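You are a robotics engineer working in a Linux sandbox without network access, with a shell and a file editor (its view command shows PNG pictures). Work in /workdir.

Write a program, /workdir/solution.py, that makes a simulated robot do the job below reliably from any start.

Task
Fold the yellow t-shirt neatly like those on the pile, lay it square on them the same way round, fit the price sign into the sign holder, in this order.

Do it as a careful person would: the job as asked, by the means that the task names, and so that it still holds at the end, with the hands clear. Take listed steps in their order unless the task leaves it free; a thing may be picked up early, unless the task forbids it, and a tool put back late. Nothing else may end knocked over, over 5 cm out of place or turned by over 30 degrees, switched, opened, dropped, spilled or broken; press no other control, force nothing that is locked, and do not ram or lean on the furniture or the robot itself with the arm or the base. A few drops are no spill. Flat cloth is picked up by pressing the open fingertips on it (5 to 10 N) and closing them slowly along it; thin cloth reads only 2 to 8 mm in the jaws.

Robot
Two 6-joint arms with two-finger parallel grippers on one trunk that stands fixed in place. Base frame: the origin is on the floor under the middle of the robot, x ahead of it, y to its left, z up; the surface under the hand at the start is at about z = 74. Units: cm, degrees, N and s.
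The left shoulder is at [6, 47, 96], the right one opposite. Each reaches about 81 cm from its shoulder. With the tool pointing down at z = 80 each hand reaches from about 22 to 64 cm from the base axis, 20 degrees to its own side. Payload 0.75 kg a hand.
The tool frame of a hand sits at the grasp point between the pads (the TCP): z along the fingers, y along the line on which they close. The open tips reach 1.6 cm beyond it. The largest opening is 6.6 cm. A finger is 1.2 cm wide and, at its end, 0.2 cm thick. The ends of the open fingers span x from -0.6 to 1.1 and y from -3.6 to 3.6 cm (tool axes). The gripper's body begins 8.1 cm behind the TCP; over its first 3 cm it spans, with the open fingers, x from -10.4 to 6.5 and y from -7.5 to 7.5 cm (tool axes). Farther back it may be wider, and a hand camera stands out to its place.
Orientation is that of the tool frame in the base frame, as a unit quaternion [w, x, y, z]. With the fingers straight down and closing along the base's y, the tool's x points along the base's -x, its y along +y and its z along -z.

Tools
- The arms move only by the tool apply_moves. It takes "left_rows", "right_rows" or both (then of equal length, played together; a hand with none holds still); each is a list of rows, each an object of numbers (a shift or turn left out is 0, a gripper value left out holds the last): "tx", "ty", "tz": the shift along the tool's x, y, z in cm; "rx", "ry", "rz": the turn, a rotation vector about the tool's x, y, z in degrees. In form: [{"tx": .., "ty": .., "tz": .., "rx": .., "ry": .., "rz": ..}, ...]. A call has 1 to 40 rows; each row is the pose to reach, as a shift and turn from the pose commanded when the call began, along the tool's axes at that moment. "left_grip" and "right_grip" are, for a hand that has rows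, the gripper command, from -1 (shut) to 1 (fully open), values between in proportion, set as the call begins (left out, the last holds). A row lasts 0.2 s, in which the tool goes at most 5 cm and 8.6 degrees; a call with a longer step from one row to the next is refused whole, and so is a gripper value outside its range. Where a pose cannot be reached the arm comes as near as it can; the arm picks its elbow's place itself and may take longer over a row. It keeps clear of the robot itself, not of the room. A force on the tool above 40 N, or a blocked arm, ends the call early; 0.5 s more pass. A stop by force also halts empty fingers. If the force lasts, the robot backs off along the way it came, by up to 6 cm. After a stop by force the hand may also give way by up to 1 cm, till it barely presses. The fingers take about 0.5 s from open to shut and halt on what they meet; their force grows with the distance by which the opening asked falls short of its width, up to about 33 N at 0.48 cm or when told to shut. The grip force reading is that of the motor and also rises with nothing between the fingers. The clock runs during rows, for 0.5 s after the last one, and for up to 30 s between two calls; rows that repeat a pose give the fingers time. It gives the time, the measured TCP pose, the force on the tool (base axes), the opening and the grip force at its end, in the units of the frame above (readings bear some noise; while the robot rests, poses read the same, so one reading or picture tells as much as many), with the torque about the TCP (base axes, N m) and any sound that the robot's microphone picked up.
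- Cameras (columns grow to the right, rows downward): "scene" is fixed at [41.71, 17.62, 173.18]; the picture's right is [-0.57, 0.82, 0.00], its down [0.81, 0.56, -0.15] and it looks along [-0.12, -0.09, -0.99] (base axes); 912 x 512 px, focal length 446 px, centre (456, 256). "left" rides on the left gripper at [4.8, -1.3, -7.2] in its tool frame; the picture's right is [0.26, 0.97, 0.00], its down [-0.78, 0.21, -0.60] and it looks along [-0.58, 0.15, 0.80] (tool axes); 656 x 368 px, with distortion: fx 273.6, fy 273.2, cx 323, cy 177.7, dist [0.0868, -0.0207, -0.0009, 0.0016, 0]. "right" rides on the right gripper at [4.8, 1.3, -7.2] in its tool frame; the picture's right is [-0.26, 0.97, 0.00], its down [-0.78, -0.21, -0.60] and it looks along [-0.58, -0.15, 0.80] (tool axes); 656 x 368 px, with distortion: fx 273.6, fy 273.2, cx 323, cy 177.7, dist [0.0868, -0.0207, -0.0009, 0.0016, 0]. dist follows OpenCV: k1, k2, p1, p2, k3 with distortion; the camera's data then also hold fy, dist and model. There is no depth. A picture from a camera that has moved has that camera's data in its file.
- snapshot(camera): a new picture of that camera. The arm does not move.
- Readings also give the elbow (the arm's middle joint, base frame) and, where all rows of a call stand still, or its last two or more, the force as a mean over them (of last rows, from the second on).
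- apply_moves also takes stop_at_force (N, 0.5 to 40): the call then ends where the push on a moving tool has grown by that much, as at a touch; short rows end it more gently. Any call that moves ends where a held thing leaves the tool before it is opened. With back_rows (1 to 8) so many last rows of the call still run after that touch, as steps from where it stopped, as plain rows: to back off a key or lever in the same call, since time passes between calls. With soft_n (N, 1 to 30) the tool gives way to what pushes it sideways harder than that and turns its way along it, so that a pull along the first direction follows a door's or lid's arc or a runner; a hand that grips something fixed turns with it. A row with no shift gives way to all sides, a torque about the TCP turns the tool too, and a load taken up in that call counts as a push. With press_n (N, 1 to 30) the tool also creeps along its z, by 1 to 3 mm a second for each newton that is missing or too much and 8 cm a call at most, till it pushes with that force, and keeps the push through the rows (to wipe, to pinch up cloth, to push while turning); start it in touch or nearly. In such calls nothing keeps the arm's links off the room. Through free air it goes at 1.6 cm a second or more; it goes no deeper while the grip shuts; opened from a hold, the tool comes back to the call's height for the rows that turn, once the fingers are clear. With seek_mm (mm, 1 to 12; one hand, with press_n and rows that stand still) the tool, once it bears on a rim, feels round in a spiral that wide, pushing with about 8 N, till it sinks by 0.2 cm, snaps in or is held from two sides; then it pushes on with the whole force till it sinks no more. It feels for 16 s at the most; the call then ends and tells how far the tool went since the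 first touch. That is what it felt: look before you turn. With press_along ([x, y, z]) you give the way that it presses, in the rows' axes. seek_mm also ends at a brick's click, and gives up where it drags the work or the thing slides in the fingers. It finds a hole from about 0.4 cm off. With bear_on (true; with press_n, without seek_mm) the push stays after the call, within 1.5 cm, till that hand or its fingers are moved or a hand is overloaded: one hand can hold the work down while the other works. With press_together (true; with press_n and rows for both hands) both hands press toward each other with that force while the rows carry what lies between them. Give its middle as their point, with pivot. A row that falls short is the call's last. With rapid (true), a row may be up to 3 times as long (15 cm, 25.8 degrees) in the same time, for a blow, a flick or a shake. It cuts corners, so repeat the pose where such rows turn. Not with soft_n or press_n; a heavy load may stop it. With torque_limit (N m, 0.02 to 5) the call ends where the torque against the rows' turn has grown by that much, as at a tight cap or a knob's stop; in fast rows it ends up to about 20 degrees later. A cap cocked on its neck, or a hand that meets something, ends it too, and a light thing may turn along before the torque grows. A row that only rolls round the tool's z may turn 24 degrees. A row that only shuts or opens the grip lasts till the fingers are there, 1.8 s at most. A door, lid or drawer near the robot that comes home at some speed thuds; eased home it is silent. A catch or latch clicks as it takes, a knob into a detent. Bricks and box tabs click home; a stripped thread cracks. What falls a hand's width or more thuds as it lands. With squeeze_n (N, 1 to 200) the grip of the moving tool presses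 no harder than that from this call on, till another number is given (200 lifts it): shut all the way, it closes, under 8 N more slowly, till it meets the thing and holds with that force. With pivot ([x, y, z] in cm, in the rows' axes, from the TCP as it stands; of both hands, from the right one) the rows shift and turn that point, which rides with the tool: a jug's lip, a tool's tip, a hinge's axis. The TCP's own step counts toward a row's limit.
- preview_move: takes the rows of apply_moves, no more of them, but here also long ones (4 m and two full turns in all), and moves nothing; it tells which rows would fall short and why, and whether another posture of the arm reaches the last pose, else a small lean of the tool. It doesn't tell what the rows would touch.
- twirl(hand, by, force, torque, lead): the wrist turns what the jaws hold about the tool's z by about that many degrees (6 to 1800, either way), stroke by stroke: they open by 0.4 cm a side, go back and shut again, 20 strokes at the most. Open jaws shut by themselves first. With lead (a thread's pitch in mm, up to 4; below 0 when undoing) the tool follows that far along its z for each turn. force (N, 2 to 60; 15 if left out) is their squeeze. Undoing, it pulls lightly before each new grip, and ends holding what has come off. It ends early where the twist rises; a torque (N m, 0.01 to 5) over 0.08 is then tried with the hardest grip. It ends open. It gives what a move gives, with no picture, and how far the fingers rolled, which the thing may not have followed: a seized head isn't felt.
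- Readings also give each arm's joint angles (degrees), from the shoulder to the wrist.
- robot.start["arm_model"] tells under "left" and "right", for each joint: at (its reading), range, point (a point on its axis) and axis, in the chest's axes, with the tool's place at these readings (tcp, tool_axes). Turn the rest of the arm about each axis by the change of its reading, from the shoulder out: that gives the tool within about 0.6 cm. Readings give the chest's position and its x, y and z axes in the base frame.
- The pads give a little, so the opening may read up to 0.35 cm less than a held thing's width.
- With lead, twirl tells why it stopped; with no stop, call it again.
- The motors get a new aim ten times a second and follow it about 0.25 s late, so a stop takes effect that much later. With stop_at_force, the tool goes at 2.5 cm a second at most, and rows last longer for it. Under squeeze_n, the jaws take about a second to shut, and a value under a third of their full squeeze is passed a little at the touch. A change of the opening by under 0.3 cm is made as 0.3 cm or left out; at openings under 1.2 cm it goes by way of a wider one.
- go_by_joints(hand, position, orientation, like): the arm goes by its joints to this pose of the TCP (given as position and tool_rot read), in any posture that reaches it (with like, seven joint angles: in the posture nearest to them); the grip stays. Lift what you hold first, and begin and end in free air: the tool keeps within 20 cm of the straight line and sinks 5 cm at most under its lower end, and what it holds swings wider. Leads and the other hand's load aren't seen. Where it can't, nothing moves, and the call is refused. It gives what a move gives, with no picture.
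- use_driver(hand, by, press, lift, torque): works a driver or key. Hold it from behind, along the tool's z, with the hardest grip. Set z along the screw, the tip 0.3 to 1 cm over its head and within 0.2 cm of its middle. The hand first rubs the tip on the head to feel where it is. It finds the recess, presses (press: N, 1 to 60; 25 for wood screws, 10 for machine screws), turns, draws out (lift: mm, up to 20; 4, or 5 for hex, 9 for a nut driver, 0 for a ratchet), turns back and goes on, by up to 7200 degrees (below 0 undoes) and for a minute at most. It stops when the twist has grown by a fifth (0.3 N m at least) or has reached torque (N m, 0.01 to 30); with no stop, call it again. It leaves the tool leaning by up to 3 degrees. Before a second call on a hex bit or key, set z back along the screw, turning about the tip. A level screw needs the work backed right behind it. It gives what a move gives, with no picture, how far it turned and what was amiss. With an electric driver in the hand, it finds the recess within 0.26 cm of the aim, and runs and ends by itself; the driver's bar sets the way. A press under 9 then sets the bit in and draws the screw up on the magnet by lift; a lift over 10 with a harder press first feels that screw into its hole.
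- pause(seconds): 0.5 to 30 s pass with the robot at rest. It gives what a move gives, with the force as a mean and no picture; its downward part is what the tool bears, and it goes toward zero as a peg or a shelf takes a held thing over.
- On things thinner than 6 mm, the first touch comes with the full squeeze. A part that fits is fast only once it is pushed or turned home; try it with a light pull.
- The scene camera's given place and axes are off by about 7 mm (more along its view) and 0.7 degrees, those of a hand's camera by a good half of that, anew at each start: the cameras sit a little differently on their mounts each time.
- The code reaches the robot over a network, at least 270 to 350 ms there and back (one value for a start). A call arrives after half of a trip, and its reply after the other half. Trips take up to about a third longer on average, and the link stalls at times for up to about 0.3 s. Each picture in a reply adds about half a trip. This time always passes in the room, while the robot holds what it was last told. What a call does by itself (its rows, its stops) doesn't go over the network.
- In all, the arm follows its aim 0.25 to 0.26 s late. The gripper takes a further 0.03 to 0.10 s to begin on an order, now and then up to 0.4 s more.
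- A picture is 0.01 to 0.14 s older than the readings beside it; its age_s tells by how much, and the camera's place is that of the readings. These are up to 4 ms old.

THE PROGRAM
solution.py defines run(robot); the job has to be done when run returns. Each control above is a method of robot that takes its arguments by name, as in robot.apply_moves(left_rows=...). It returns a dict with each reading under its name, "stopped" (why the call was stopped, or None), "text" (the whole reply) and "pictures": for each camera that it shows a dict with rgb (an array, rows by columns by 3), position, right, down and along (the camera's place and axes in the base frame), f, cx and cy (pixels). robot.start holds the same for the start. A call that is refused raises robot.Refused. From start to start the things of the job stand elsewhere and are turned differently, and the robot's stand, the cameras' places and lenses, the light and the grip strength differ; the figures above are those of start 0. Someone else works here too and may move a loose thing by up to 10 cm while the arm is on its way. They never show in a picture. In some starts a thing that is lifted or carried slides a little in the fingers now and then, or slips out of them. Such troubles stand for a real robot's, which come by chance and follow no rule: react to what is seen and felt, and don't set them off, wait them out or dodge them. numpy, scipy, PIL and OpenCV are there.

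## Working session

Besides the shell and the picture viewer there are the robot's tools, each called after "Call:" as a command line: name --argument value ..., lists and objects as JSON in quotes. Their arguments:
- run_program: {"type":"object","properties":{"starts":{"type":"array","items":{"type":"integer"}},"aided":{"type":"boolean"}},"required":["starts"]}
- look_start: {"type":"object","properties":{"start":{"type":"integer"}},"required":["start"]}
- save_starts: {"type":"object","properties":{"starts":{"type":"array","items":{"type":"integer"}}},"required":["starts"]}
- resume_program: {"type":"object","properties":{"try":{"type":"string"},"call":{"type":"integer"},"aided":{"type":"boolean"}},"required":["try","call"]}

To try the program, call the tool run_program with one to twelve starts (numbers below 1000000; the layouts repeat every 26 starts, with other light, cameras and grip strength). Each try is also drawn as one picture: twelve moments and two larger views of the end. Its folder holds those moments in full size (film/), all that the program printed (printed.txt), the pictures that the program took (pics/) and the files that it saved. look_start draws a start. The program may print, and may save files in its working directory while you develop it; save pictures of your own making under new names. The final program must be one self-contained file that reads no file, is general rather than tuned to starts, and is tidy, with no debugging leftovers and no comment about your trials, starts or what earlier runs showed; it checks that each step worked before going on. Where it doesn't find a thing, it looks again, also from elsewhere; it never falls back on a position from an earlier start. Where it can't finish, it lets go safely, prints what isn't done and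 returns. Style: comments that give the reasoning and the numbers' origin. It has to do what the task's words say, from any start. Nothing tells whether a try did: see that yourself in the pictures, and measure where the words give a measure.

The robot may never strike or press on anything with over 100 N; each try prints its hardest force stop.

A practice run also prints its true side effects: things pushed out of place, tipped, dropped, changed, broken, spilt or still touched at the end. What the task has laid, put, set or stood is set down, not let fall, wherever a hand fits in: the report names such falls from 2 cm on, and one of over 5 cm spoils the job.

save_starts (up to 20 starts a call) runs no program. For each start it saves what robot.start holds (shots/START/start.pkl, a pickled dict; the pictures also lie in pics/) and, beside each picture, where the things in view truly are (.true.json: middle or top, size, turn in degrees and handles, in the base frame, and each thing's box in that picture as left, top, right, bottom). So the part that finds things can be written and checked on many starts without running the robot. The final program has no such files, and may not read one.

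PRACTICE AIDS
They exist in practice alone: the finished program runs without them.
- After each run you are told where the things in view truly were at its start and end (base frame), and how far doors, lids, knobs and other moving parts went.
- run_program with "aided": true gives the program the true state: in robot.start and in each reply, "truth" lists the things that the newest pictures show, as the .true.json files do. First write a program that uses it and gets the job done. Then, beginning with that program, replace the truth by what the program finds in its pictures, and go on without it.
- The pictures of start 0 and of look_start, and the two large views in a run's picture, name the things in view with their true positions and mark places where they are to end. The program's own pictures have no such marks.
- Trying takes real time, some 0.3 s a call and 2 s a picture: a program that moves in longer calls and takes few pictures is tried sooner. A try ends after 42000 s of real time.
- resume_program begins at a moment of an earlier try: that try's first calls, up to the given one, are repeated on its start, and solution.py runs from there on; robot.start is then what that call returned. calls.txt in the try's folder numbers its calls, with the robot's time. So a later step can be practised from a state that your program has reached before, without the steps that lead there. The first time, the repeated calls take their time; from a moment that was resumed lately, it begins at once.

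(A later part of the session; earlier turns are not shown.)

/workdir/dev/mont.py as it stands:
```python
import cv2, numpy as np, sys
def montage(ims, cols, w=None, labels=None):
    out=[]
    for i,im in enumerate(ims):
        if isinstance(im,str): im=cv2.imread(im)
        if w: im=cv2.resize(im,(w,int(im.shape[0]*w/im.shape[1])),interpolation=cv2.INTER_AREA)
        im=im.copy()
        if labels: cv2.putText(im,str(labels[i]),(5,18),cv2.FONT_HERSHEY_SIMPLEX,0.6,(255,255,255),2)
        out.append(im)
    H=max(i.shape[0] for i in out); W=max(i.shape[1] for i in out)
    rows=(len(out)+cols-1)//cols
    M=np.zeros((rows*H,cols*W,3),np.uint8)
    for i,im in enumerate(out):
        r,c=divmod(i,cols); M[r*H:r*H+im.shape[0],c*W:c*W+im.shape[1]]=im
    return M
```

View /workdir/view/a.jpg

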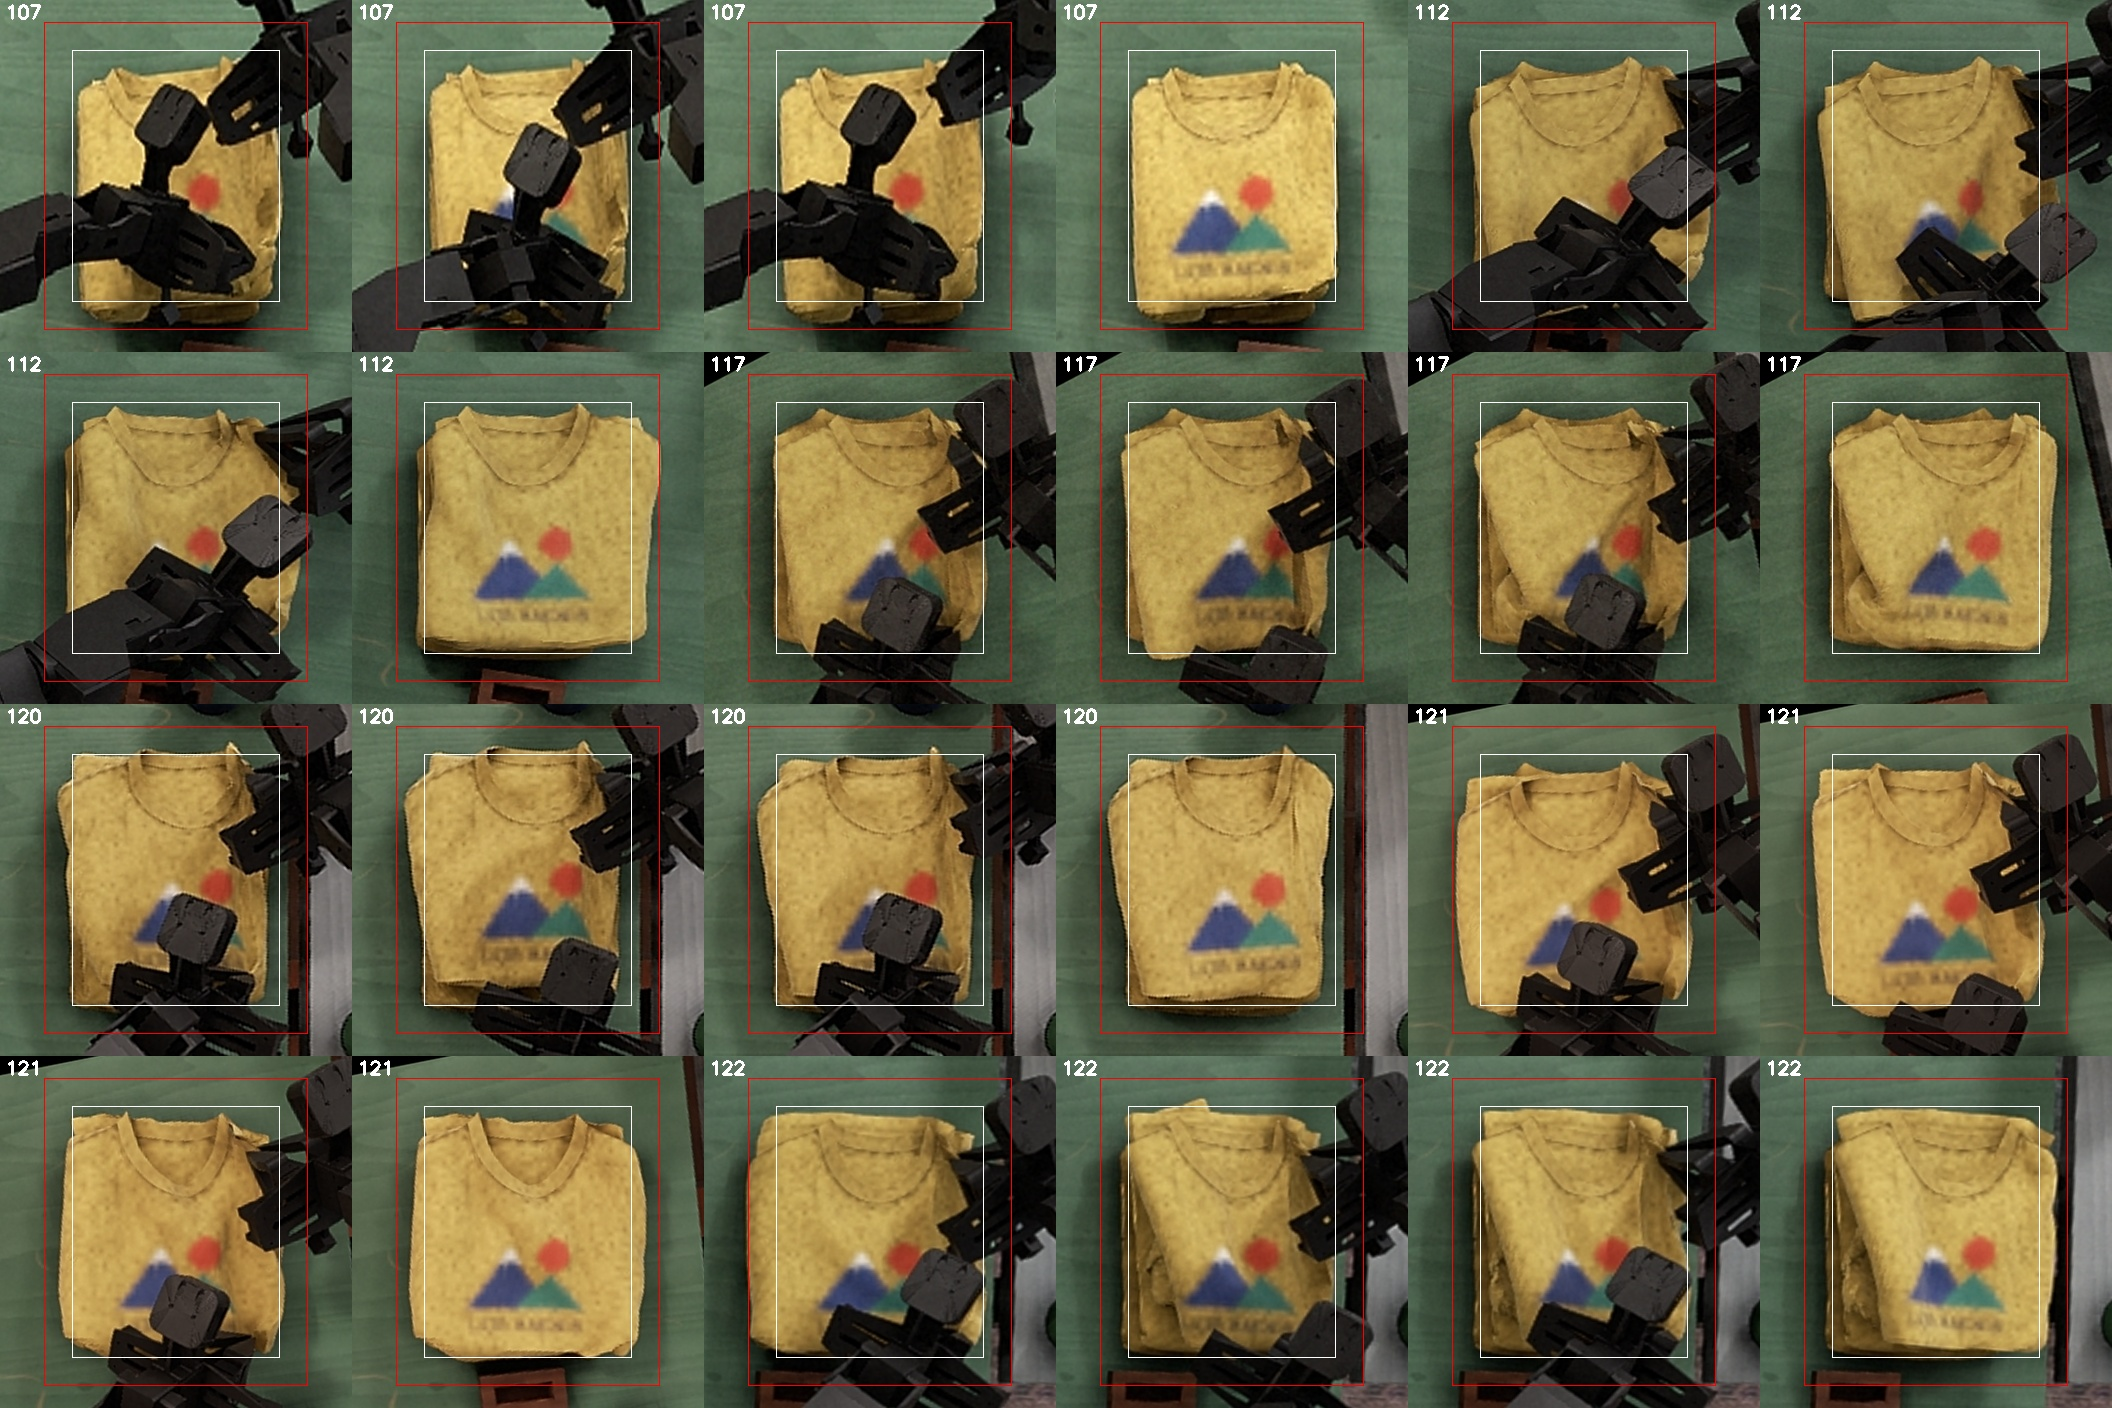

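```bash
cd /workdir; python3 dev/pk.py 039 "123 125 127 135" "^HELD0;^HELD1;^HELD2;^STATE laid" 12 4; grep -v "^   miss" runs/039_start129/log.txt | cut -c1-260 | tail -90
```

```text
[153 pinch t=339.9 w=1644] r [50.3  5.5 76. ] e[-0.4  0.2 -0.2] F[-4 -1  7] o3.43 g0.1 q[44 -6 38 12] 
[154 pinch t=341.9 w=1700] r [50.5  5.4 75.6] e[ 0.2 -0.1 -0.4] F[-3 -3  7] o1.29 g0.1 q[43 -7 39 12] 
[155 shut_on_cloth t=343.5 w=1745] r [50.5  5.5 75.6] e[0.  0.1 0.3] F[-5 -5  9] o0.14 g32.8 q[43 -6 39 12] 
GRIP right [(0.14, 32.8)]
DOUBLED PLAN (49.4 -4.3 h17.1) (61.2 -4.5 h17.1)
[156 carry t=345.6 w=1791] l [71.5 23.8 79.9] e[ -4.1   3.  -31.5] F[ 1  0 -1] o0.27 g33.2 q[42 -8 42 39] | r [52.   3.4 82.1] e[ -3.3   2.3 -31.5] F[4 3 0] o0.0 g25.4 q[46 -2 43  6] ['stopped in row 4 (right hand): the held thing left the tool; the commanded 
[157 carry t=350.5 w=1863] l [ 76.1  21.2 108.5] e[ 0.4  0.1 -2.9] F[-1  0 -2] o0.27 g32.9 q[34  3 29 33] | r [ 55.4   1.5 111.2] e[ 0.1  0.4 -2.4] F[ 1  1 -2] o0.0 g25.5 q[39  0 46  2] 
TROUBLE the shirt slipped from the fingers
[158 let_go t=352.4 w=1885] l [ 70.5  25.2 106.1] e[ 0.3 -0.1 -2.1] F[ 2 -1 -2] o0.27 g33.5 q[ 38 -25  56  47] 
[159 let_go t=365.9 w=2106] l [70.3 25.2 78. ] e[ 0.2 -0.3  1.4] F[-6  3  6] o0.27 g33.1 q[ 47 -31  43  57] 
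[160 release t=368.2 w=2176] l [70.3 25.2 78.2] e[ 0.3 -0.3  1.6] F[2 0 1] o6.6 g0.0 q[ 46 -30  43  56] 
[161 release t=369.8 w=2210] l [69.6 25.4 83.2] e[-0.4  0.  -2.4] F[-2  1 -2] o6.6 g0.1 q[ 46 -26  50  50] 
[162 park t=371.2 w=2228] l [69.9 25.3 93.4] e[-0.2  0.1 -2.3] F[-2  0 -3] o6.6 g0.0 q[ 36 -23  62  44] 
[163 park t=373.5 w=2229] l [ 32.8  62.1 109.2] e[ 0.5  0.2 -0.8] F[2 2 2] o6.6 g0.1 q[94  2 96  0] 
[164 park t=376.0 w=2231] r [ 32.6 -62.4 109.2] e[ 0.6 -0.2 -0.8] F[ 3 -1  1] o0.0 g25.9 q[94  0 96  0] 
  snap 165 scene ('own', [[72.5, 24.0, 74.7], [68.8, 23.7, 74.1], [69.9, 11.2, 75.3], [77.0, 29.7, 74.5]], [69.9, 25.3, 75.0], 81.5)
PUSH Stroke(hand='right', start=array([ 64.01622475, -13.57020949,   0.        ]), shift=array([-0.58849681,  1.91145795,  0.        ]), heading=np.float64(72.11247380050656), pile=(60.6 -2.6 h17.1))
[166 hover t=380.5 w=2236] r [ 64.7 -16.9  92.1] e[-0.2 -0.3 -0.9] F[-7 -3 -1] o0.0 g25.9 q[37  0 65  0] 
  snap 167 scene ('own', [[72.5, 24.0, 74.7], [68.8, 23.7, 74.1], [69.9, 11.2, 75.3], [77.0, 29.7, 74.5]], [69.9, 25.3, 75.0], 81.5) ([61.4, -4.9], 17.0) ([60.9, -4.4], 15.0)
DISTURBED 0.0
[168 push_pile t=383.4 w=2239] r [ 64.6 -17.5  85.3] e[-0.2 -0.1 -0.7] F[-2  0  1] o0.0 g25.7 q[ 42  31  62 -63] 
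[169 push_pile t=384.4 w=2239] r [ 64.5 -17.5  83.2] e[-0.4 -0.1 -0.7] F[-2 -2  1] o0.0 g26.2 q[ 42  32  61 -64] 
[170 push_pile t=386.2 w=2241] r [ 64.4 -17.5  76.2] e[-0.5 -0.1 -0.8] F[-4 -2  2] o0.0 g25.8 q[ 42  34  55 -69] 
[171 push_pile t=389.4 w=2244] r [ 64.  -14.8  76.4] e[-0.4 -0.1 -1.3] F[-2 -1  1] o0.0 g25.9 q[ 42  37  52 -69] 
[172 push_pile t=390.9 w=2245] r [ 63.6 -14.9  83.6] e[-0.8 -0.2 -4.1] F[ 1  0 -1] o0.0 g25.6 q[ 40  33  62 -62] 
[173 park t=392.3 w=2246] r [ 64.1 -14.8  92.1] e[-0.3 -0.1 -4. ] F[ 0  1 -2] o0.0 g26.0 q[ 36  32  66 -59] 
[174 park t=394.6 w=2247] r [ 32.6 -62.4 109.2] e[ 0.5 -0.2 -0.8] F[ 3 -2  1] o0.0 g26.1 q[94  0 96 -1] 
  snap 175 scene ('own', [[72.5, 24.0, 74.7], [68.8, 23.7, 74.1], [69.9, 11.2, 75.3], [77.0, 29.7, 74.5]], [69.9, 25.3, 75.0], 81.5)
   LIKENESS [61.03 -3.33 16.5 ] 0.01
PILE want (60.6 -2.6 h17.1) got (61.0 -3.3 h16.5) home (64.1 -1.4 h22.4)
  snap 176 scene ('own', [[72.5, 24.0, 74.7], [68.8, 23.7, 74.1], [69.9, 11.2, 75.3], [77.0, 29.7, 74.5]], [69.9, 25.3, 75.0], 81.5)
SIGN (40.7 -15.1 h90.8)
[177 close_view t=402.8 w=2256] r [44.  -6.4 94.2] e[-0.1 -0.3 -0.8] F[-5 -6 -1] o0.0 g25.7 q[ 39   0  95 -42] 
[178 close_view t=404.1 w=2257] r [44.  -6.3 87.3] e[-0.1 -0.2 -0.2] F[1 1 2] o6.6 g0.0 q[ 50   0  83 -42] 
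[179 close_view t=405.5 w=2258] r [44.  -6.2 84.1] e[-0.1 -0.1 -0.4] F[1 1 2] o6.6 g0.1 q[ 53   0  78 -42] 
[180 close_view t=406.8 w=2259] r [44.  -6.2 84.1] e[-0.2 -0.2 -0.7] F[-2 -3 -1] o6.6 g0.0 q[ 53   0  78 -42] 
[181 close_view t=408.1 w=2260] r [44.  -6.2 84.3] e[-0.3 -0.3 -0.8] F[-5 -5  0] o6.6 g0.1 q[ 52   0  79 -42] 
  snap 182 right ([40.0, -15.7, 76.5], -88.0, 0) ([61.2, -3.5], 17.0) ([60.8, -3.5], 15.0)
CLOSE [(0.83, 5, (43.4 -4.6 h87.4), 0)]
[183 close_view t=411.4 w=2264] r [ 40.4 -17.7  85.6] e[-0.4 -0.4 -1.9] F[ 3  3 -1] o6.6 g0.2 q[ 89   0  65 -50] 
[184 close_view t=412.9 w=2265] r [ 40.7 -17.5  84.4] e[-0.1 -0.2 -0.1] F[2 0 1] o6.6 g0.2 q[ 91   0  61 -50] 
[185 close_view t=414.1 w=2266] r [ 40.6 -17.6  84.2] e[-0.3 -0.3 -0.4] F[-2 -2  2] o6.6 g0.2 q[ 91   0  61 -50] 
[186 close_view t=415.4 w=2267] r [ 40.8 -17.4  84.3] e[-0.3 -0.4 -0.5] F[-3 -2  0] o6.6 g0.1 q[ 90   0  61 -50] 
  snap 187 right ([40.0, -15.7, 76.5], -88.0, 0) ([60.8, -3.5], 15.0) ([61.2, -3.5], 17.0)
CLOSE [(0.83, 8, (39.7 -16.1 h88.8), 0)]
[188 straddle t=419.9 w=2273] r [ 39.9 -16.6  82.9] e[ 0.1 -0.2 -0.1] F[0 0 2] o5.0 g0.0 q[ 92   0  58 -47] 
[189 straddle t=421.2 w=2274] r [ 39.8 -16.5  82.8] e[-0.  -0.3 -0.3] F[0 0 2] o5.0 g0.0 q[ 92   0  58 -47] 
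[190 straddle t=422.4 w=2274] r [ 39.8 -16.5  82.8] e[-0.1 -0.4 -0.4] F[-2 -3  1] o5.0 g0.1 q[ 92   0  58 -47] 
[191 straddle t=423.7 w=2275] r [ 39.7 -16.5  82.8] e[-0.2 -0.5 -0.5] F[-2 -3  0] o5.0 g0.1 q[ 92   0  58 -47] 
[192 straddle t=425.6 w=2277] r [ 39.9 -16.3  80.9] e[-0.2 -0.4 -0.4] F[-1 -1  1] o5.0 g0.0 q[ 92   0  56 -47] 
[193 straddle t=427.6 w=2278] r [ 40.  -16.1  78.9] e[-0.  -0.2 -0.1] F[1 1 2] o5.0 g0.0 q[ 92   0  53 -47] 
[194 straddle t=428.8 w=2279] r [ 39.9 -16.3  78.4] e[-0.  -0.1 -0.2] F[0 0 1] o5.0 g0.0 q[ 93   0  52 -47] 
[195 shut_on_sign t=430.1 w=2280] r [ 39.8 -16.3  78.3] e[-0.2 -0.2 -0.3] F[-2 -1  3] o1.09 g33.3 q[ 93   0  52 -47] 
[196 pick_sign t=431.3 w=2282] r [ 39.1 -16.8  80.7] e[-0.8 -0.7 -2.4] F[-1  0 -2] o1.09 g32.9 q[ 92   0  58 -47] 
[197 insert_sign t=433.1 w=2284] r [43.2 -5.8 80.7] e[-0.5 -0.7 -0.8] F[-3 -4  1] o1.09 g33.1 q[ 72   1  54 -40] 
[198 insert_sign t=434.3 w=2285] r [43.8 -5.  81.4] e[-0.3 -0.5 -0.7] F[-4 -4  0] o1.09 g32.9 q[ 69   1  55 -40] 
[199 insert_sign t=436.7 w=2288] r [43.8 -4.8 80.4] e[-0.2 -0.4 -1.8] F[-3 -5 10] o1.09 g32.7 q[ 69   1  54 -40] 
[200 insert_sign t=440.0 w=2292] r [43.  -5.3 79.4] e[ 0.7 -0.3 -1. ] F[8 3 3] o1.09 g33.3 q[ 74   1  50 -39] 
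[201 insert_sign t=442.5 w=2295] r [43.  -5.4 79.2] e[ 0.4  0.4 -0.2] F[13  7  7] o1.09 g32.8 q[ 76   1  47 -40] 
[202 insert_sign t=445.1 w=2299] r [43.5 -5.  79. ] e[-0.  -0.1 -0.1] F[7 1 4] o1.09 g33.5 q[ 54   1  71 -39] 
[203 insert_sign t=447.0 w=2301] r [43.5 -4.9 78.9] e[-0.   0.  -0.1] F[ 9  3 10] o1.09 g33.0 q[ 54   1  71 -39] 
FOOT [43.4  -4.65 74.65]
[204 insert_sign t=449.6 w=2304] r [43.6 -4.9 78.9] e[ 0.  0. -0.] F[ 9  1 10] o1.09 g32.7 q[ 54   1  71 -39] 
[205 release t=451.0 w=2305] r [42.  -4.7 77.6] e[-1.5  0.2 -1.3] F[-3 -1 14] o6.49 g0.0 q[ 55   1  72 -37] 
[206 release t=452.5 w=2307] r [42.  -5.  83.6] e[-1.6 -0.1 -4.3] F[ 0  1 -3] o6.6 g0.0 q[ 48   1  84 -38] 
[207 close_view t=453.6 w=2307] r [42.  -6.7 83.8] e[-1.5  0.1 -3.7] F[5 5 0] o6.6 g0.1 q[ 55   1  81 -39] 
[208 close_view t=455.1 w=2309] r [42.2 -6.6 82.5] e[-1.3  0.2 -2. ] F[2 3 0] o6.6 g0.1 q[ 58   1  76 -39] 
[209 close_view t=456.3 w=2309] r [43.1 -7.  83.8] e[-1.4  0.  -2.3] F[-3 -3 -1] o6.6 g0.1 q[ 55   1  79 -40] 
[210 close_view t=457.6 w=2310] r [43.4 -6.7 84.8] e[-1.3  0.2 -1.9] F[-4 -5  0] o6.6 g0.1 q[ 53   1  81 -40] 
  snap 211 right ([43.4, -4.1, 77.1], -90.0, 0) ([61.2, -3.5], 17.0) ([60.8, -3.5], 15.0)
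CLOSE [(0.75, 5, (43.5 -4.7 h87.4), 0)]
CLOSE [(0.67, 0, (43.5 -4.7 h86.8), 0)]
SEATED [-0.01 -0.03  0.  ]
[212 park t=461.9 w=2316] r [43.8 -6.5 92.8] e[-1.   0.4 -3.2] F[-3 -2 -2] o6.6 g0.1 q[ 35   1  98 -40] 
[213 park t=464.4 w=2318] r [ 32.4 -62.3 109.2] e[ 0.4 -0.1 -0.9] F[ 3 -2  3] o6.6 g0.1 q[94  0 97 -1] 
  snap 214 scene ('own', [[72.5, 24.0, 74.7], [68.8, 23.7, 74.1], [69.9, 11.2, 75.3], [77.0, 29.7, 74.5]], [69.9, 25.3, 75.0], 81.5)
PUSH Stroke(hand='right', start=array([ 51.18963617, -10.41746364,   0.        ]), shift=array([3.83528959, 1.13602544, 0.        ]), heading=np.float64(38.99133867039145), pile=(64.2 -2.5 h26.5))
[215 hover t=469.1 w=2322] r [ 48.4 -11.8  92.3] e[-0.2 -0.3 -0.7] F[-6 -4 -2] o6.6 g0.1 q[46  0 90  0] 
  snap 216 scene ('own', [[72.5, 24.0, 74.7], [68.8, 23.7, 74.1], [69.9, 11.2, 75.3], [77.0, 29.7, 74.5]], [69.9, 25.3, 75.0], 81.5) ([61.2, -3.5], 17.0) ([60.8, -3.5], 15.0)
DISTURBED 0.0
[217 push_pile t=471.3 w=2325] r [ 47.8 -12.4  83.5] e[-0.4 -0.5 -2.5] F[ 4  2 -1] o0.0 g25.5 q[89  0 37  1] 
[218 push_pile t=472.4 w=2326] r [ 48.1 -12.   83.3] e[-0.4 -0.5 -0.6] F[-3 -2  1] o0.0 g25.7 q[89 -1 34  2] 
[219 push_pile t=474.1 w=2327] r [ 48.5 -11.6  76.8] e[-0.1 -0.2 -0.1] F[1 2 1] o0.0 g24.9 q[89 -1 25  2] 
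[220 push_pile t=477.4 w=2331] r [ 52.8 -10.9  75.5] e[-0.  -0.5 -1.6] F[8 5 2] o0.0 g25.9 q[76  1 31 -2] 
[221 push_pile t=478.9 w=2332] r [ 52.2 -10.9  83.8] e[-0.6 -0.6 -3.3] F[ 0 -1 -2] o0.0 g25.7 q[74  1 44 -1] 
[222 park t=480.2 w=2333] r [ 52.6 -10.6  92.6] e[-0.2 -0.2 -3.4] F[ 0  0 -3] o0.0 g25.6 q[65  1 58 -1] 
[223 park t=482.6 w=2335] r [ 32.6 -62.3 109.2] e[ 0.5 -0.1 -0.8] F[ 4 -2  2] o0.0 g25.0 q[94  0 96  0] 
  snap 224 scene ('own', [[72.5, 24.0, 74.7], [68.8, 23.7, 74.1], [69.9, 11.2, 75.3], [77.0, 29.7, 74.5]], [69.9, 25.3, 75.0], 81.5)
   LIKENESS [64.3  -1.48 25.75] 0.03
PILE want (64.2 -2.5 h26.5) got (64.3 -1.5 h25.8) home (64.1 -1.4 h22.4)
```

View /workdir/view/a.jpg

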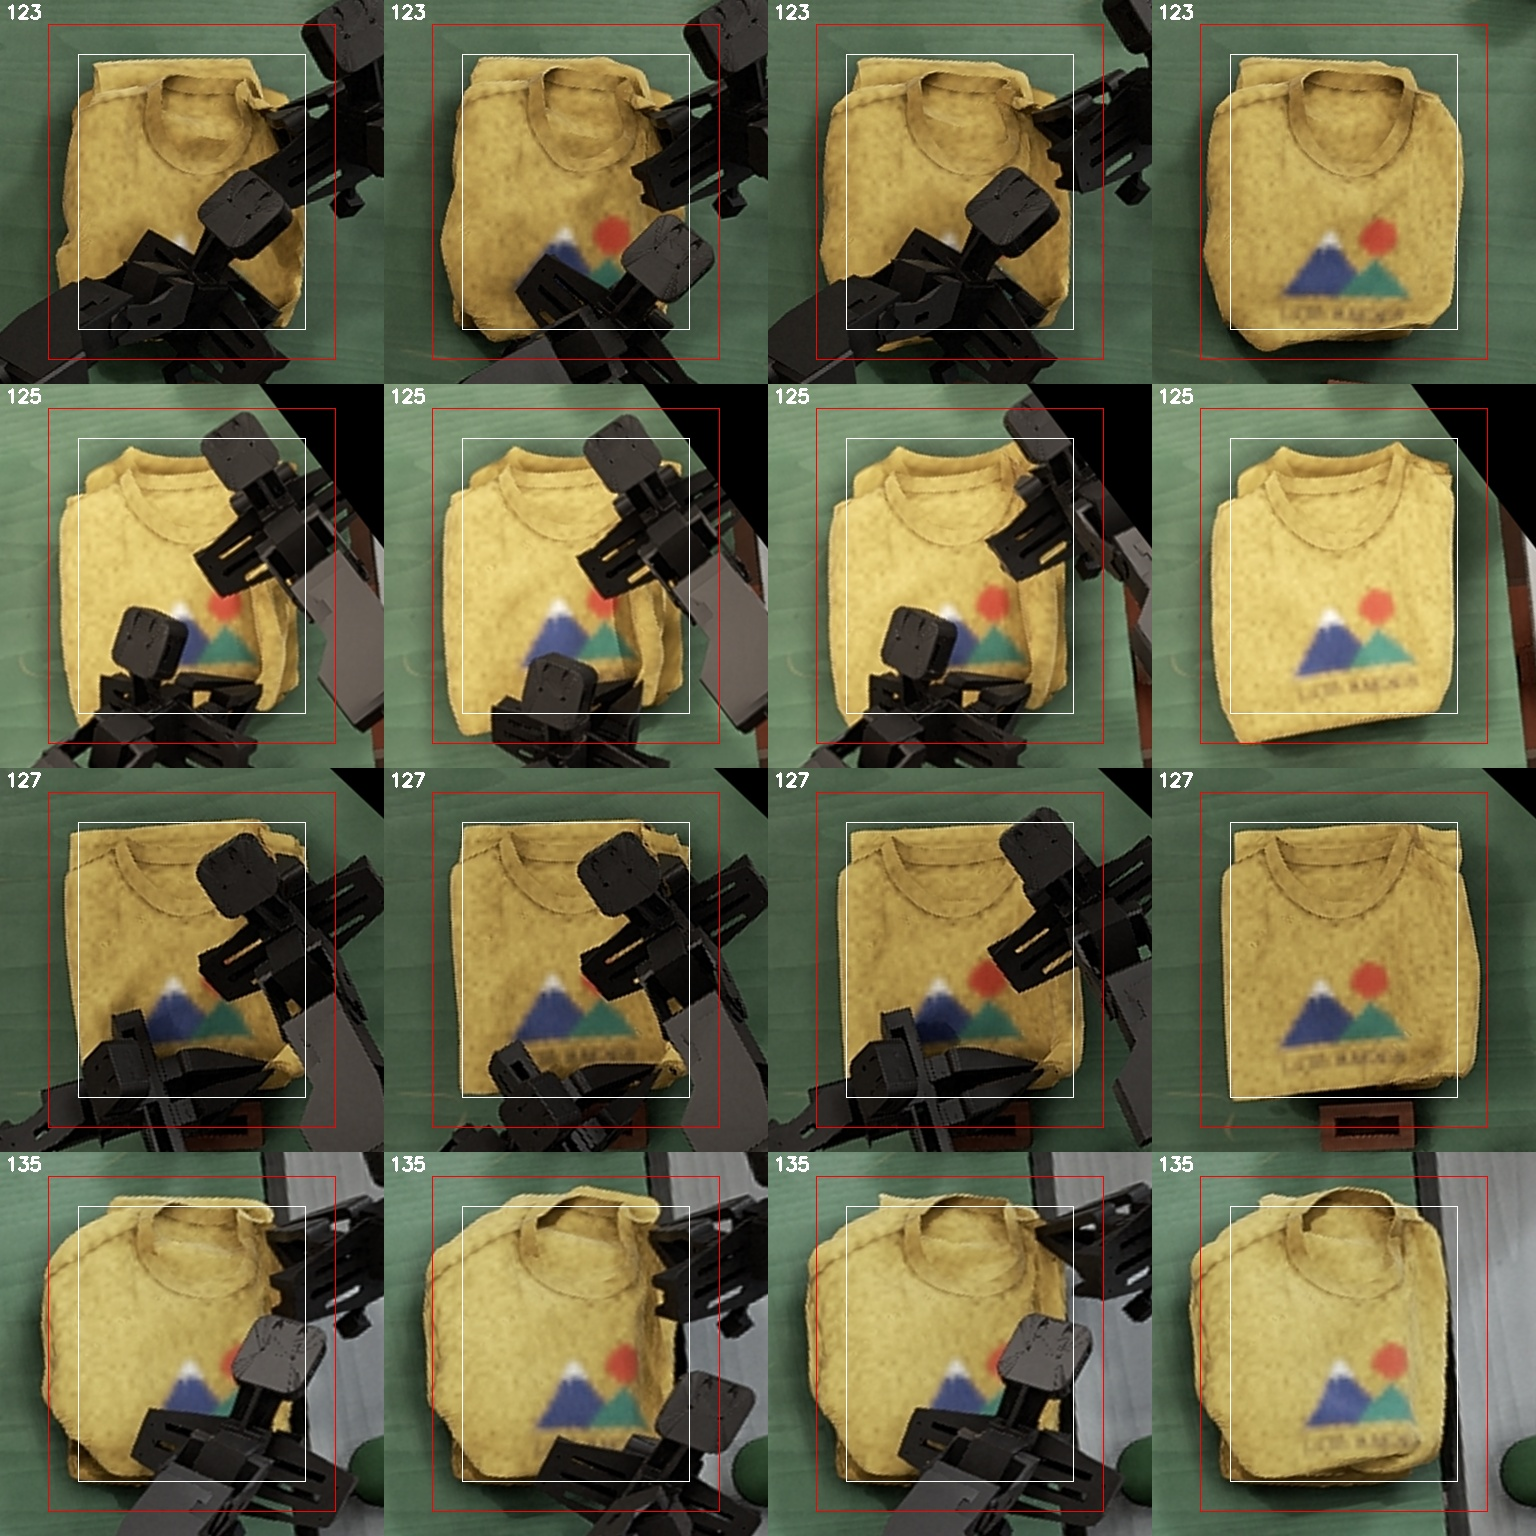

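```bash
cd /workdir; cat dev/dv.py; cat dev/dq.py; cat dev/fq.py; cat dev/fl.py
```

```text
"""dv.py "run:start ...": doubled state in the estimated fold frame with the pinch marks"""
import sys; sys.path.insert(0,'/workdir/dev')
from pk import *
def doubled(a):
    run,n=a.split(':'); lines,get=shots(f'/workdir/runs/{run}_start{n}')
    H=[l for l in lines if l.startswith('DOUBLED (')]
    if not H: return None
    q=nums(H[-1]); i=lines.index(H[-1]); t=nums([l for l in lines[:i] if "'own'" in l][-1].split("'own'")[1])
    return get(r'^DOUBLED \(',len(H)-1),Place(vec(q[3],q[4],0),q[5]),pile_of(lines),np.reshape(t[:15],(5,3))
def draw(v,F,s,z=79.4,A=(27,-4),B=(25,-21)):
    g=np.stack(np.meshgrid(np.arange(A[0],A[1],-1/s),np.arange(B[0],B[1],-1/s),z,indexing='ij'),-1)[:,:,0]
    uv=v.project(F.to_base(g)).astype(np.float32); im=cv2.remap(v.rgb,uv[...,0],uv[...,1],cv2.INTER_CUBIC)[...,::-1].copy()
    return im,lambda p:(int((B[0]-F.to_own(p)[1])*s),int((A[0]-F.to_own(p)[0])*s))
if __name__=='__main__':
    L=[]; s=float(sys.argv[2]) if len(sys.argv)>2 else 11
    for a in sys.argv[1].split():
        r=doubled(a)
        if not r: continue
        v,F,P,t=r; im,px=draw(v,F,s)
        c=F(19.7,-7.8); w=way(F.heading+120)*3.3; cv2.line(im,px(c-w),px(c+w),(0,0,255),1)
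        c=F(2,-7.8); w=way(F.heading+75)*2; cv2.line(im,px(c-w),px(c+w),(0,0,255),1)
        cv2.polylines(im,[np.array([px(P(*b)) for b in box(22.9,18.9)])],True,(255,255,255),1)
        cv2.line(im,px(F(0,0)),px(F(21.8,0)),(255,0,0),1); cv2.circle(im,px(t[4]),3,(255,0,255),-1)
        L.append((im,a))
    cv2.imwrite('/workdir/view/a.jpg',montage([a for a,_ in L],int(sys.argv[3]) if len(sys.argv)>3 else 4,None,[b for _,b in L]))
import sys,glob,re,pickle; sys.path.insert(0,'/workdir/dev')
from pk import *
def quad(P,t):
    c=P.to_own(np.array(t['corners']))[:,:2]; return c[np.argsort(np.arctan2(c[:,1],c[:,0]))]
f=lambda a:' '.join('%5.1f'%x for x in np.ravel(a))
for run in sys.argv[1:]:
  for d in sorted(glob.glob(f'/workdir/runs/{run}_start*')):
    lines=open(d+'/log.txt').read().split('\n'); S={s['n']:s for s in pickle.load(open(d+'/snaps.pkl','rb'))}
    try: P=pile_of(lines); i=next(i for i,l in enumerate(lines) if l.startswith('HELD AT'))
    except StopIteration: continue
    def snap(i0,step):
        while 0<=i0<len(lines):
            m=re.match(r'  snap (\d+) scene',lines[i0])
            if m and 'yellow t-shirt' in S[int(m[1])]['truth']: return S[int(m[1])]['truth']['yellow t-shirt'][0]
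            i0+=step
    D=snap(i,-1); j=next((j for j,l in enumerate(lines) if l.startswith(('HELD0','STATE laid'))),None)
    if j is None: continue
    K=snap(j,-1); own=lambda t:P.to_own(np.array(t['own_corners']+[t['neck']]))[:,:2]
    o=own(D); k=own(K); q=quad(P,K); Hm=own(snap(next(j for j,l in enumerate(lines) if l.startswith('HEM')),-1))
    print(run,d.split('start')[1].rjust(3),'D hemL',f(o[0]),'hemR',f(o[1]),'slL',f(o[3]),'neck',f(o[4]),'q',f(quad(P,D)[[0,3]]),'| K NL',f(q[3]),'FL',f(q[2]),'NR',f(q[0][0]),'neck',f(k[4]),'hemL',f(k[0][0]),'slL',f(k[3][0]),sum(l.startswith('HEM') for l in lines),'%.1f'%nums(lines[i])[0],'%.0f'%P.heading)
import sys,glob,re,pickle; sys.path.insert(0,'/workdir/dev')
from pk import *
f=lambda a:' '.join('%5.1f'%x for x in np.ravel(a))
for run in sys.argv[1:]:
  for d in sorted(glob.glob(f'/workdir/runs/{run}_start*')):
    lines=open(d+'/log.txt').read().split('\n'); S={s['n']:s for s in pickle.load(open(d+'/snaps.pkl','rb'))}
    def snap(i0,step):
        while 0<=i0<len(lines):
            m=re.match(r'  snap (\d+) scene',lines[i0])
            if m and 'yellow t-shirt' in S[int(m[1])]['truth']: return S[int(m[1])]['truth']['yellow t-shirt'][0]
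            i0+=step
    for i,l in enumerate(lines):
        if l.startswith('FLAT ('):
            q=nums(l); G=Place(vec(q[0],q[1],0),q[2]); G=Place(G(-HALF),G.heading); H=Place(vec(q[3],q[4],0),q[5]); t=snap(i,-1)
            o=G.to_own(np.array(t['own_corners']+[t['neck']])); 
            print(run,d.split('start')[1].rjust(3),'L%2d'%(int(d.split('start')[1])%26),'plan',f(G.origin[:2]),'%3.0f'%G.heading,'hemL',f(o[0]),'hemR',f(o[1]),'slR',f(o[2,:2]),'slL',f(o[3,:2]),'neck',f(o[4,:2]),'fit',f(G.to_own(H.origin)[:2]),'%3.0f'%(H.heading-G.heading),' '.join('%.2f'%x for x in q[6:9]),f(q[9:11]))
"""fl.py run "starts": the spread shirt in its own frame"""
import sys; sys.path.insert(0,'/workdir/dev')
from pk import *
run=sys.argv[1]; L=[]; s=7
for n in sys.argv[2].split():
    lines,get=shots(f'/workdir/runs/{run}_start{n}')
    for k,l in enumerate([l for l in lines if l.startswith('FLAT (')]):
        q=nums(l); P=Place(vec(q[3],q[4],0),q[5]); v=get(r'^FLAT \(',k)
        g=np.stack(np.meshgrid(np.arange(47,-5,-1/s),np.arange(28,-28,-1/s),74.3,indexing='ij'),-1)[:,:,0]
        uv=v.project(P.to_base(g)).astype(np.float32); im=cv2.remap(v.rgb,uv[...,0],uv[...,1],cv2.INTER_CUBIC)[...,::-1].copy()
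        cv2.rectangle(im,(int(12.5*s),int(4.3*s)),(int(43.5*s),int(47*s)),(255,255,255),1); cv2.line(im,(0,int(24.65*s)),(56*s,int(24.65*s)),(0,0,255),1)
        L.append((im,n))
cv2.imwrite('/workdir/view/a.jpg',montage([a for a,_ in L],int(sys.argv[3]) if len(sys.argv)>3 else 4,None,[b for _,b in L]))
```

```bash
cd /workdir; cat src/p3.py | sed -n 1,260p
```

```text
# ---------------------------------------------------------------- pictures

class Camera:
    """The camera of a picture, shifted and turned from where the picture says it is."""

    def __init__(self, picture, shift=np.zeros(3), turn=Rot.identity()):
        self.position = np.array(picture["position"], float) + shift
        self.axes = turn.apply([picture["right"], picture["down"], picture["along"]])
        self.focal = vec(picture["f"], picture.get("fy", picture["f"]))
        self.centre = vec(picture["cx"], picture["cy"])
        self.dist = picture.get("dist")

    def project(self, points):
        own = (points - self.position) @ self.axes.T
        xy = own[..., :2] / np.maximum(own[..., 2:], 1e-3)
        if self.dist is not None:
            k1, k2, p1, p2, k3 = self.dist
            x, y = xy[..., 0], xy[..., 1]
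            r2 = np.minimum(x * x + y * y, 3.0)       # the model folds back beyond the picture
            radial = 1 + k1 * r2 + k2 * r2 ** 2 + k3 * r2 ** 3
            xy = np.stack([x * radial + 2 * p1 * x * y + p2 * (r2 + 2 * x * x),
                           y * radial + p1 * (r2 + 2 * y * y) + 2 * p2 * x * y], -1)
        return xy * self.focal + self.centre


class View(Camera):
    """A picture, sorted into the colours of the job."""

    def __init__(self, picture, shift=np.zeros(3), turn=Rot.identity()):
        super().__init__(picture, shift, turn)
        # Colour ratios are taken relative to the green table's, which cancels the camera's
        # colour cast and most of the shadows.
        rgb = cv2.GaussianBlur(picture["rgb"].astype(np.float32), (0, 0), 0.7)
        r, g, b = np.moveaxis(np.log(rgb + 4), -1, 0)
        ratios = np.stack([r - g, b - g, g], -1)
        greenish = (r - g < -0.1) & (b - g < -0.05) & (rgb[..., 1] > 50)
        table_colour = np.median(ratios[greenish], axis=0) if greenish.mean() > 0.02 else vec(-0.19, -0.25, 4.8)
        red, blue, light = np.moveaxis(ratios - table_colour, -1, 0).astype(np.float32)
        # Clusters as (red, blue): table (0, 0), cloth (0.4, -0.4), holder (0.7, -0.05), sign and
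        # robot (0.3, 0.2), the print's mountain (0.1, 0.6) and sun (1.05, -0.15).
        neutral = ramp(blue + 0.5 * red, 0.08, 0.26) * ramp(red, 0.60, 0.45) * ramp(blue - red, 0.45, 0.30)
        self.maps = {
            "table": ramp(red, 0.26, 0.10) * ramp(red, -0.26, -0.16) * ramp(blue, 0.20, 0.10),
            "cloth": ramp(red, 0.12, 0.30) * ramp(blue + 1.3 * np.maximum(red - 0.42, 0), -0.05, -0.25),
            "holder": ramp(red, 0.25, 0.55) * ramp(blue, -0.32, -0.20) * ramp(light, -0.05, -0.25),
            "grey": neutral * ramp(light, 0.25, 0.05),
            "sign": ramp(red, 0.06, 0.24) * ramp(red, 0.60, 0.45) * ramp(blue, -0.15, -0.02) * ramp(light, -0.1, -0.4),
            "mountain": ramp(blue, 0.35, 0.50) * ramp(light, -1.0, -0.8),
            "sun": ramp(red, 0.75, 0.90) * ramp(light, -0.65, -0.50),
            "light": light,
        }

    def sample(self, colour, points):
        """How much the picture shows of a colour at these points; NaN where they are out of view."""
        uv = self.project(points)
        return ndimage.map_coordinates(self.maps[colour], [uv[..., 1], uv[..., 0]], order=1, cval=np.nan)

    def sees(self, points):
        return ~np.isnan(self.sample("table", points))


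class Chart:
    """A grid over the ground that the arms can reach, to see pictures as from straight above."""
    STEP = 0.25
    POINTS = np.stack(np.meshgrid(np.arange(15, 95, STEP), np.arange(-50, 75, STEP), 0.0, indexing="ij"), -1)[:, :, 0]

    @classmethod
    def of(cls, view, colour, z):
        return view.sample(colour, cls.POINTS + UP * z)

    @classmethod
    def cells(cls, points):
        cells = np.round((points - cls.POINTS[0, 0])[..., :2] / cls.STEP).astype(np.int32)
        return np.clip(cells, 0, np.array(cls.POINTS.shape[:2], np.int32) - 1)

    @classmethod
    def read(cls, chart, points):
        return chart[tuple(np.moveaxis(cls.cells(points), -1, 0))]

    @classmethod
    def blobs(cls, mask, least):
        """The connected parts of at least that area (cm2), each as its points, largest first."""
        labels, count = ndimage.label(mask)
        sizes = np.bincount(labels.ravel(), minlength=count + 1) * cls.STEP ** 2
        return [cls.POINTS[labels == k] for k in np.argsort(-sizes) if k and sizes[k] >= least]


class Outline:
    """The edge of an upright prism, to be matched against the edge of a colour in a picture.

    corners run counter-clockwise in the thing's own frame. A side that faces the camera ends in
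    the picture at the thing's foot, any other at its top.
    """

    def __init__(self, colour, corners, foot, top, closed=True, spacing=0.5):
        corners = np.array(corners, float)
        points, normals = [], []
        for a, b in list(zip(corners, np.roll(corners, -1, 0)))[:None if closed else -1]:
            count = max(1, round(np.linalg.norm(b - a) / spacing))
            points += [[*(a + (b - a) * (i + 0.5) / count), 0] for i in range(count)]
            normals += [unit(vec(b[1] - a[1], a[0] - b[0], 0))] * count
        self.colour, self.foot, self.top = colour, foot, top
        self.corners, self.points, self.normals = np.pad(corners, ((0, 0), (0, 1))), np.array(points), np.array(normals)

    def edge(self, view, place):
        """Points along the edge as the camera sees it, and the outward directions there."""
        points = place.to_base(self.points)
        normals = place.to_base(self.normals) - place.origin
        points[:, 2] = np.where(np.sum((view.position - points) * normals, -1) > 0, self.foot, self.top)
        return points, normals

    def contrast(self, view, place, band):
        """Per edge point, the colour's share just inside minus just outside; NaN if unseen."""
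        points, normals = self.edge(view, place)
        steps = np.array([-1, -0.6, -0.2, 0.2, 0.6, 1])[:, None, None] * band
        shares = view.sample(self.colour, points + normals * steps)
        return shares[:3].mean(0) - shares[3:].mean(0)

    def match(self, view, place, band):
        """The share of the edge that is in view, and its mean contrast there."""
        contrast = self.contrast(view, place, band)
        seen = ~np.isnan(contrast)
        return seen.mean(), contrast[seen].mean() if seen.any() else 0.0


class Block(Outline):
    """The outline of a small box, whose upright edges are a large part of what is seen."""

    def edge(self, view, place):
        rays = np.vstack([place.to_base(self.corners + UP * z) for z in (self.foot, self.top)]) - view.position
        level = view.position + rays * (self.top - view.position[2]) / rays[:, 2:]
        hull = level[cv2.convexHull(level[:, :2].astype(np.float32), returnPoints=False).ravel()]
        sides = np.roll(hull, -1, 0) - hull
        lengths = np.linalg.norm(sides, axis=1)
        along = (np.arange(len(self.points)) + 0.5) / len(self.points) * lengths.sum()
        side = np.searchsorted(np.cumsum(lengths), along)
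        ahead = sides[side] / lengths[side, None]
        return hull[side] + ahead * (along - (np.cumsum(lengths) - lengths)[side])[:, None], np.cross(ahead, UP)


def descend(cost, start, steps):
    start = np.array(start, float)
    simplex = np.vstack([start, start + np.diag(steps)])
    return minimize(cost, start, method="Nelder-Mead",
                    options={"initial_simplex": simplex, "xatol": 0.01, "fatol": 0.01})


def fit(view, outlines, guesses, bands):
    """The place, near one of the guesses, where the outlines match best; bands narrow in turn."""
    def cost(x, band):
        return -sum(np.nansum(outline.contrast(view, Place(x, x[2]), band)) for outline in outlines)

    size = np.linalg.norm(outlines[0].points, axis=1).mean()
    found = sorted(([*guess.origin[:2], guess.heading] for guess in guesses), key=lambda x: cost(x, bands[0]))[:4]
    for band in bands:
        fits = [descend(lambda x: cost(x, band), x, [band, band, np.degrees(band / size)]) for x in found]
        found = [min(fits, key=lambda result: result.fun).x]
    return Place(found[0], found[0][2])


def box(long, wide):
    return [(-long / 2, -wide / 2), (long / 2, -wide / 2), (long / 2, wide / 2), (-long / 2, wide / 2)]


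def mirrored(right_half):
    return right_half + [(ahead, -left) for ahead, left in right_half[::-1]]


def print_outlines(neck, z):
    """The sun and the blue mountain on the chest, for a shirt with its neck points that far ahead."""
    sun = [(neck - 12 + 1.5 * np.cos(a), -2.35 + 1.5 * np.sin(a)) for a in np.arange(12) * np.pi / 6]
    mountain = [(neck - 17.2, 0.3), (neck - 15.3, -0.6), (neck - 13, 1.0), (neck - 13, 2.4), (neck - 17.2, 5.2)]
    return [Outline("sun", sun, z, z), Outline("mountain", mountain, z, z)]


# A folded shirt from above, about the middle of its box, collar ahead.
FOLDED = mirrored([(-11, -4), (-10.3, -8.4), (0, -8.9), (8.8, -9), (9.6, -6.9), (11, -5.1), (9.9, -2)])
PILE_LOOK = [Outline("cloth", FOLDED, TABLE + 1, PILE_TOP - 0.3), *print_outlines(11, PILE_TOP)]
PACKET_LOOK = print_outlines(11, STACK_TOP)
# The spread shirt's lower half, about the middle of its hem.
FLAT_LOOK = [Outline("cloth", [(20, 15.5), (0, 15.5), (0, -15.5), (20, -15.5)], TABLE, TABLE + 0.4, closed=False)]
# The print of the doubled shirt on the pile, about the middle of its fold.
DOUBLED_LOOK = print_outlines(NECK, PILE_TOP + 1)
HOLDER_LOOK = [Block("holder", box(HOLDER_LONG, HOLDER_WIDE), TABLE + 0.5, HOLDER_TOP, spacing=0.25)]
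# The lower half of the standing sign mirrors the table's green.
SIGN_LOOK = [Block("sign", box(SIGN_WIDE, SIGN_THICK), TABLE + SIGN_HIGH / 2, TABLE + SIGN_HIGH, spacing=0.2)]
SEATED_SIGN_LOOK = [Block("sign", box(SIGN_WIDE, SIGN_THICK), SLOT_FLOOR + SIGN_HIGH - 1, SLOT_FLOOR + SIGN_HIGH, spacing=0.2)]
FALLEN_SIGN_LOOK = [Block("sign", box(SIGN_WIDE, SIGN_HIGH), TABLE + SIGN_THICK / 2, TABLE + SIGN_THICK, spacing=0.3)]


def fingertip_offset(view, empty, tip, along):
    """Where a picture shows the shut fingers' tip, less where it is read; None if it is hidden.

    The fingers are the grey wedge that the picture without hands doesn't show.
    """
    ray = tip - view.position
    place = Place(tip, heading_of(along - ray * along[2] / ray[2]))
    steps = np.arange(-6, 6, 0.1)
    own = np.stack(np.meshgrid(steps, steps, tip[2], indexing="ij"), -1)[:, :, 0]
    points = place.to_base(own)
    labels, count = ndimage.label(ndimage.binary_opening(view.sample("grey", points) - empty.sample("grey", points) > 0.4))
    if not count:
        return None
    wedge = own[labels == np.bincount(labels.ravel())[1:].argmax() + 1]
    back = wedge[:, 0].max() - wedge[:, 0]
    end = wedge[back < 0.25].mean(0)
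    # The wedge widens by 0.9 cm for each cm; the gripper's body, if it hides the tip, is blunt.
    widths = [np.ptp(wedge[back < depth, 1]) for depth in (0.55, 1.55)]
    if widths[0] > 1.3 or not 0.8 < widths[1] < 3 or not view.sees(place(end[0] + 1, end[1], tip[2])[None])[0]:
        return None
    return place(end[0] + 0.3, end[1]) - place.origin


def fit_errors(picture, sightings):
    """The errors of the scene camera (shift, turn) and of both arms, from sightings of fingertips.

    A sighting is (hand, pose as read, the tip's pixel). An arm's waist and forearm are read
    wrongly by angles that cancel at the tip when the tool points down, 64 cm from the waist's
    axis and 20 cm from the forearm's; with a straight wrist the tip is up to 3 cm off.
    """
    def misfit(x):
        camera = Camera(picture, x[:3], Rot.from_rotvec(x[3:6], degrees=True))
        errors = dict(zip(HANDS, x[6:].reshape(2, 4)))
        terms = [x[:6] / vec(0.6, 0.6, 1.0, 0.6, 0.6, 0.6)]
        for waist, roll, dx, dy in errors.values():
            terms.append([waist / 1.3, (roll + 3.2 * waist) / 0.6, dx / 0.3, dy / 0.3])
        for hand, read, pixel in sightings:
            point, turn = true_pose(hand, read, errors[hand])
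            tip = point + TIP * turn.apply(UP)
            off = (camera.project(tip) - pixel) / camera.focal * (camera.position - tip)[2] / 0.15
            terms.append(off / (1 + off @ off / 9) ** 0.25)       # a stray sighting counts less
        return np.concatenate(terms)

    x = least_squares(misfit, np.zeros(14)).x
    return (x[:3], Rot.from_rotvec(x[3:6], degrees=True)), dict(zip(HANDS, x[6:].reshape(2, 4)))


# ---------------------------------------------------------------- finding things

def table_top(view, z=TABLE):
    """The part of the chart at height z that has the table behind it."""
    green = Chart.blobs(Chart.of(view, "table", z) > 0.5, 30)
    mask = np.zeros(Chart.POINTS.shape[:2], np.uint8)
    if green:
        cells = Chart.cells(np.vstack([part for part in green if len(part) > len(green[0]) / 8]))
        cv2.fillConvexPoly(mask, cv2.convexHull(cells[:, ::-1].copy()), 1)
    return mask > 0


def best_small_thing(view, looks, blobs, band):
    """Fit each look to each blob. Gives the place that stands out best, or None."""
    found = []
    for blob in blobs:
        for look in looks:
            place = fit(view, look, [Place(blob.mean(0), heading) for heading in range(0, 180, 15)], (2 * band, band))
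            seen, contrast = look[0].match(view, place, 2 * band)
            points, normals = look[0].edge(view, place)
            on_table = np.nanmean(view.sample("table", points + normals)) if seen else 0
            if seen > 0.7 and contrast > 0.48 and on_table > 0.4:
```

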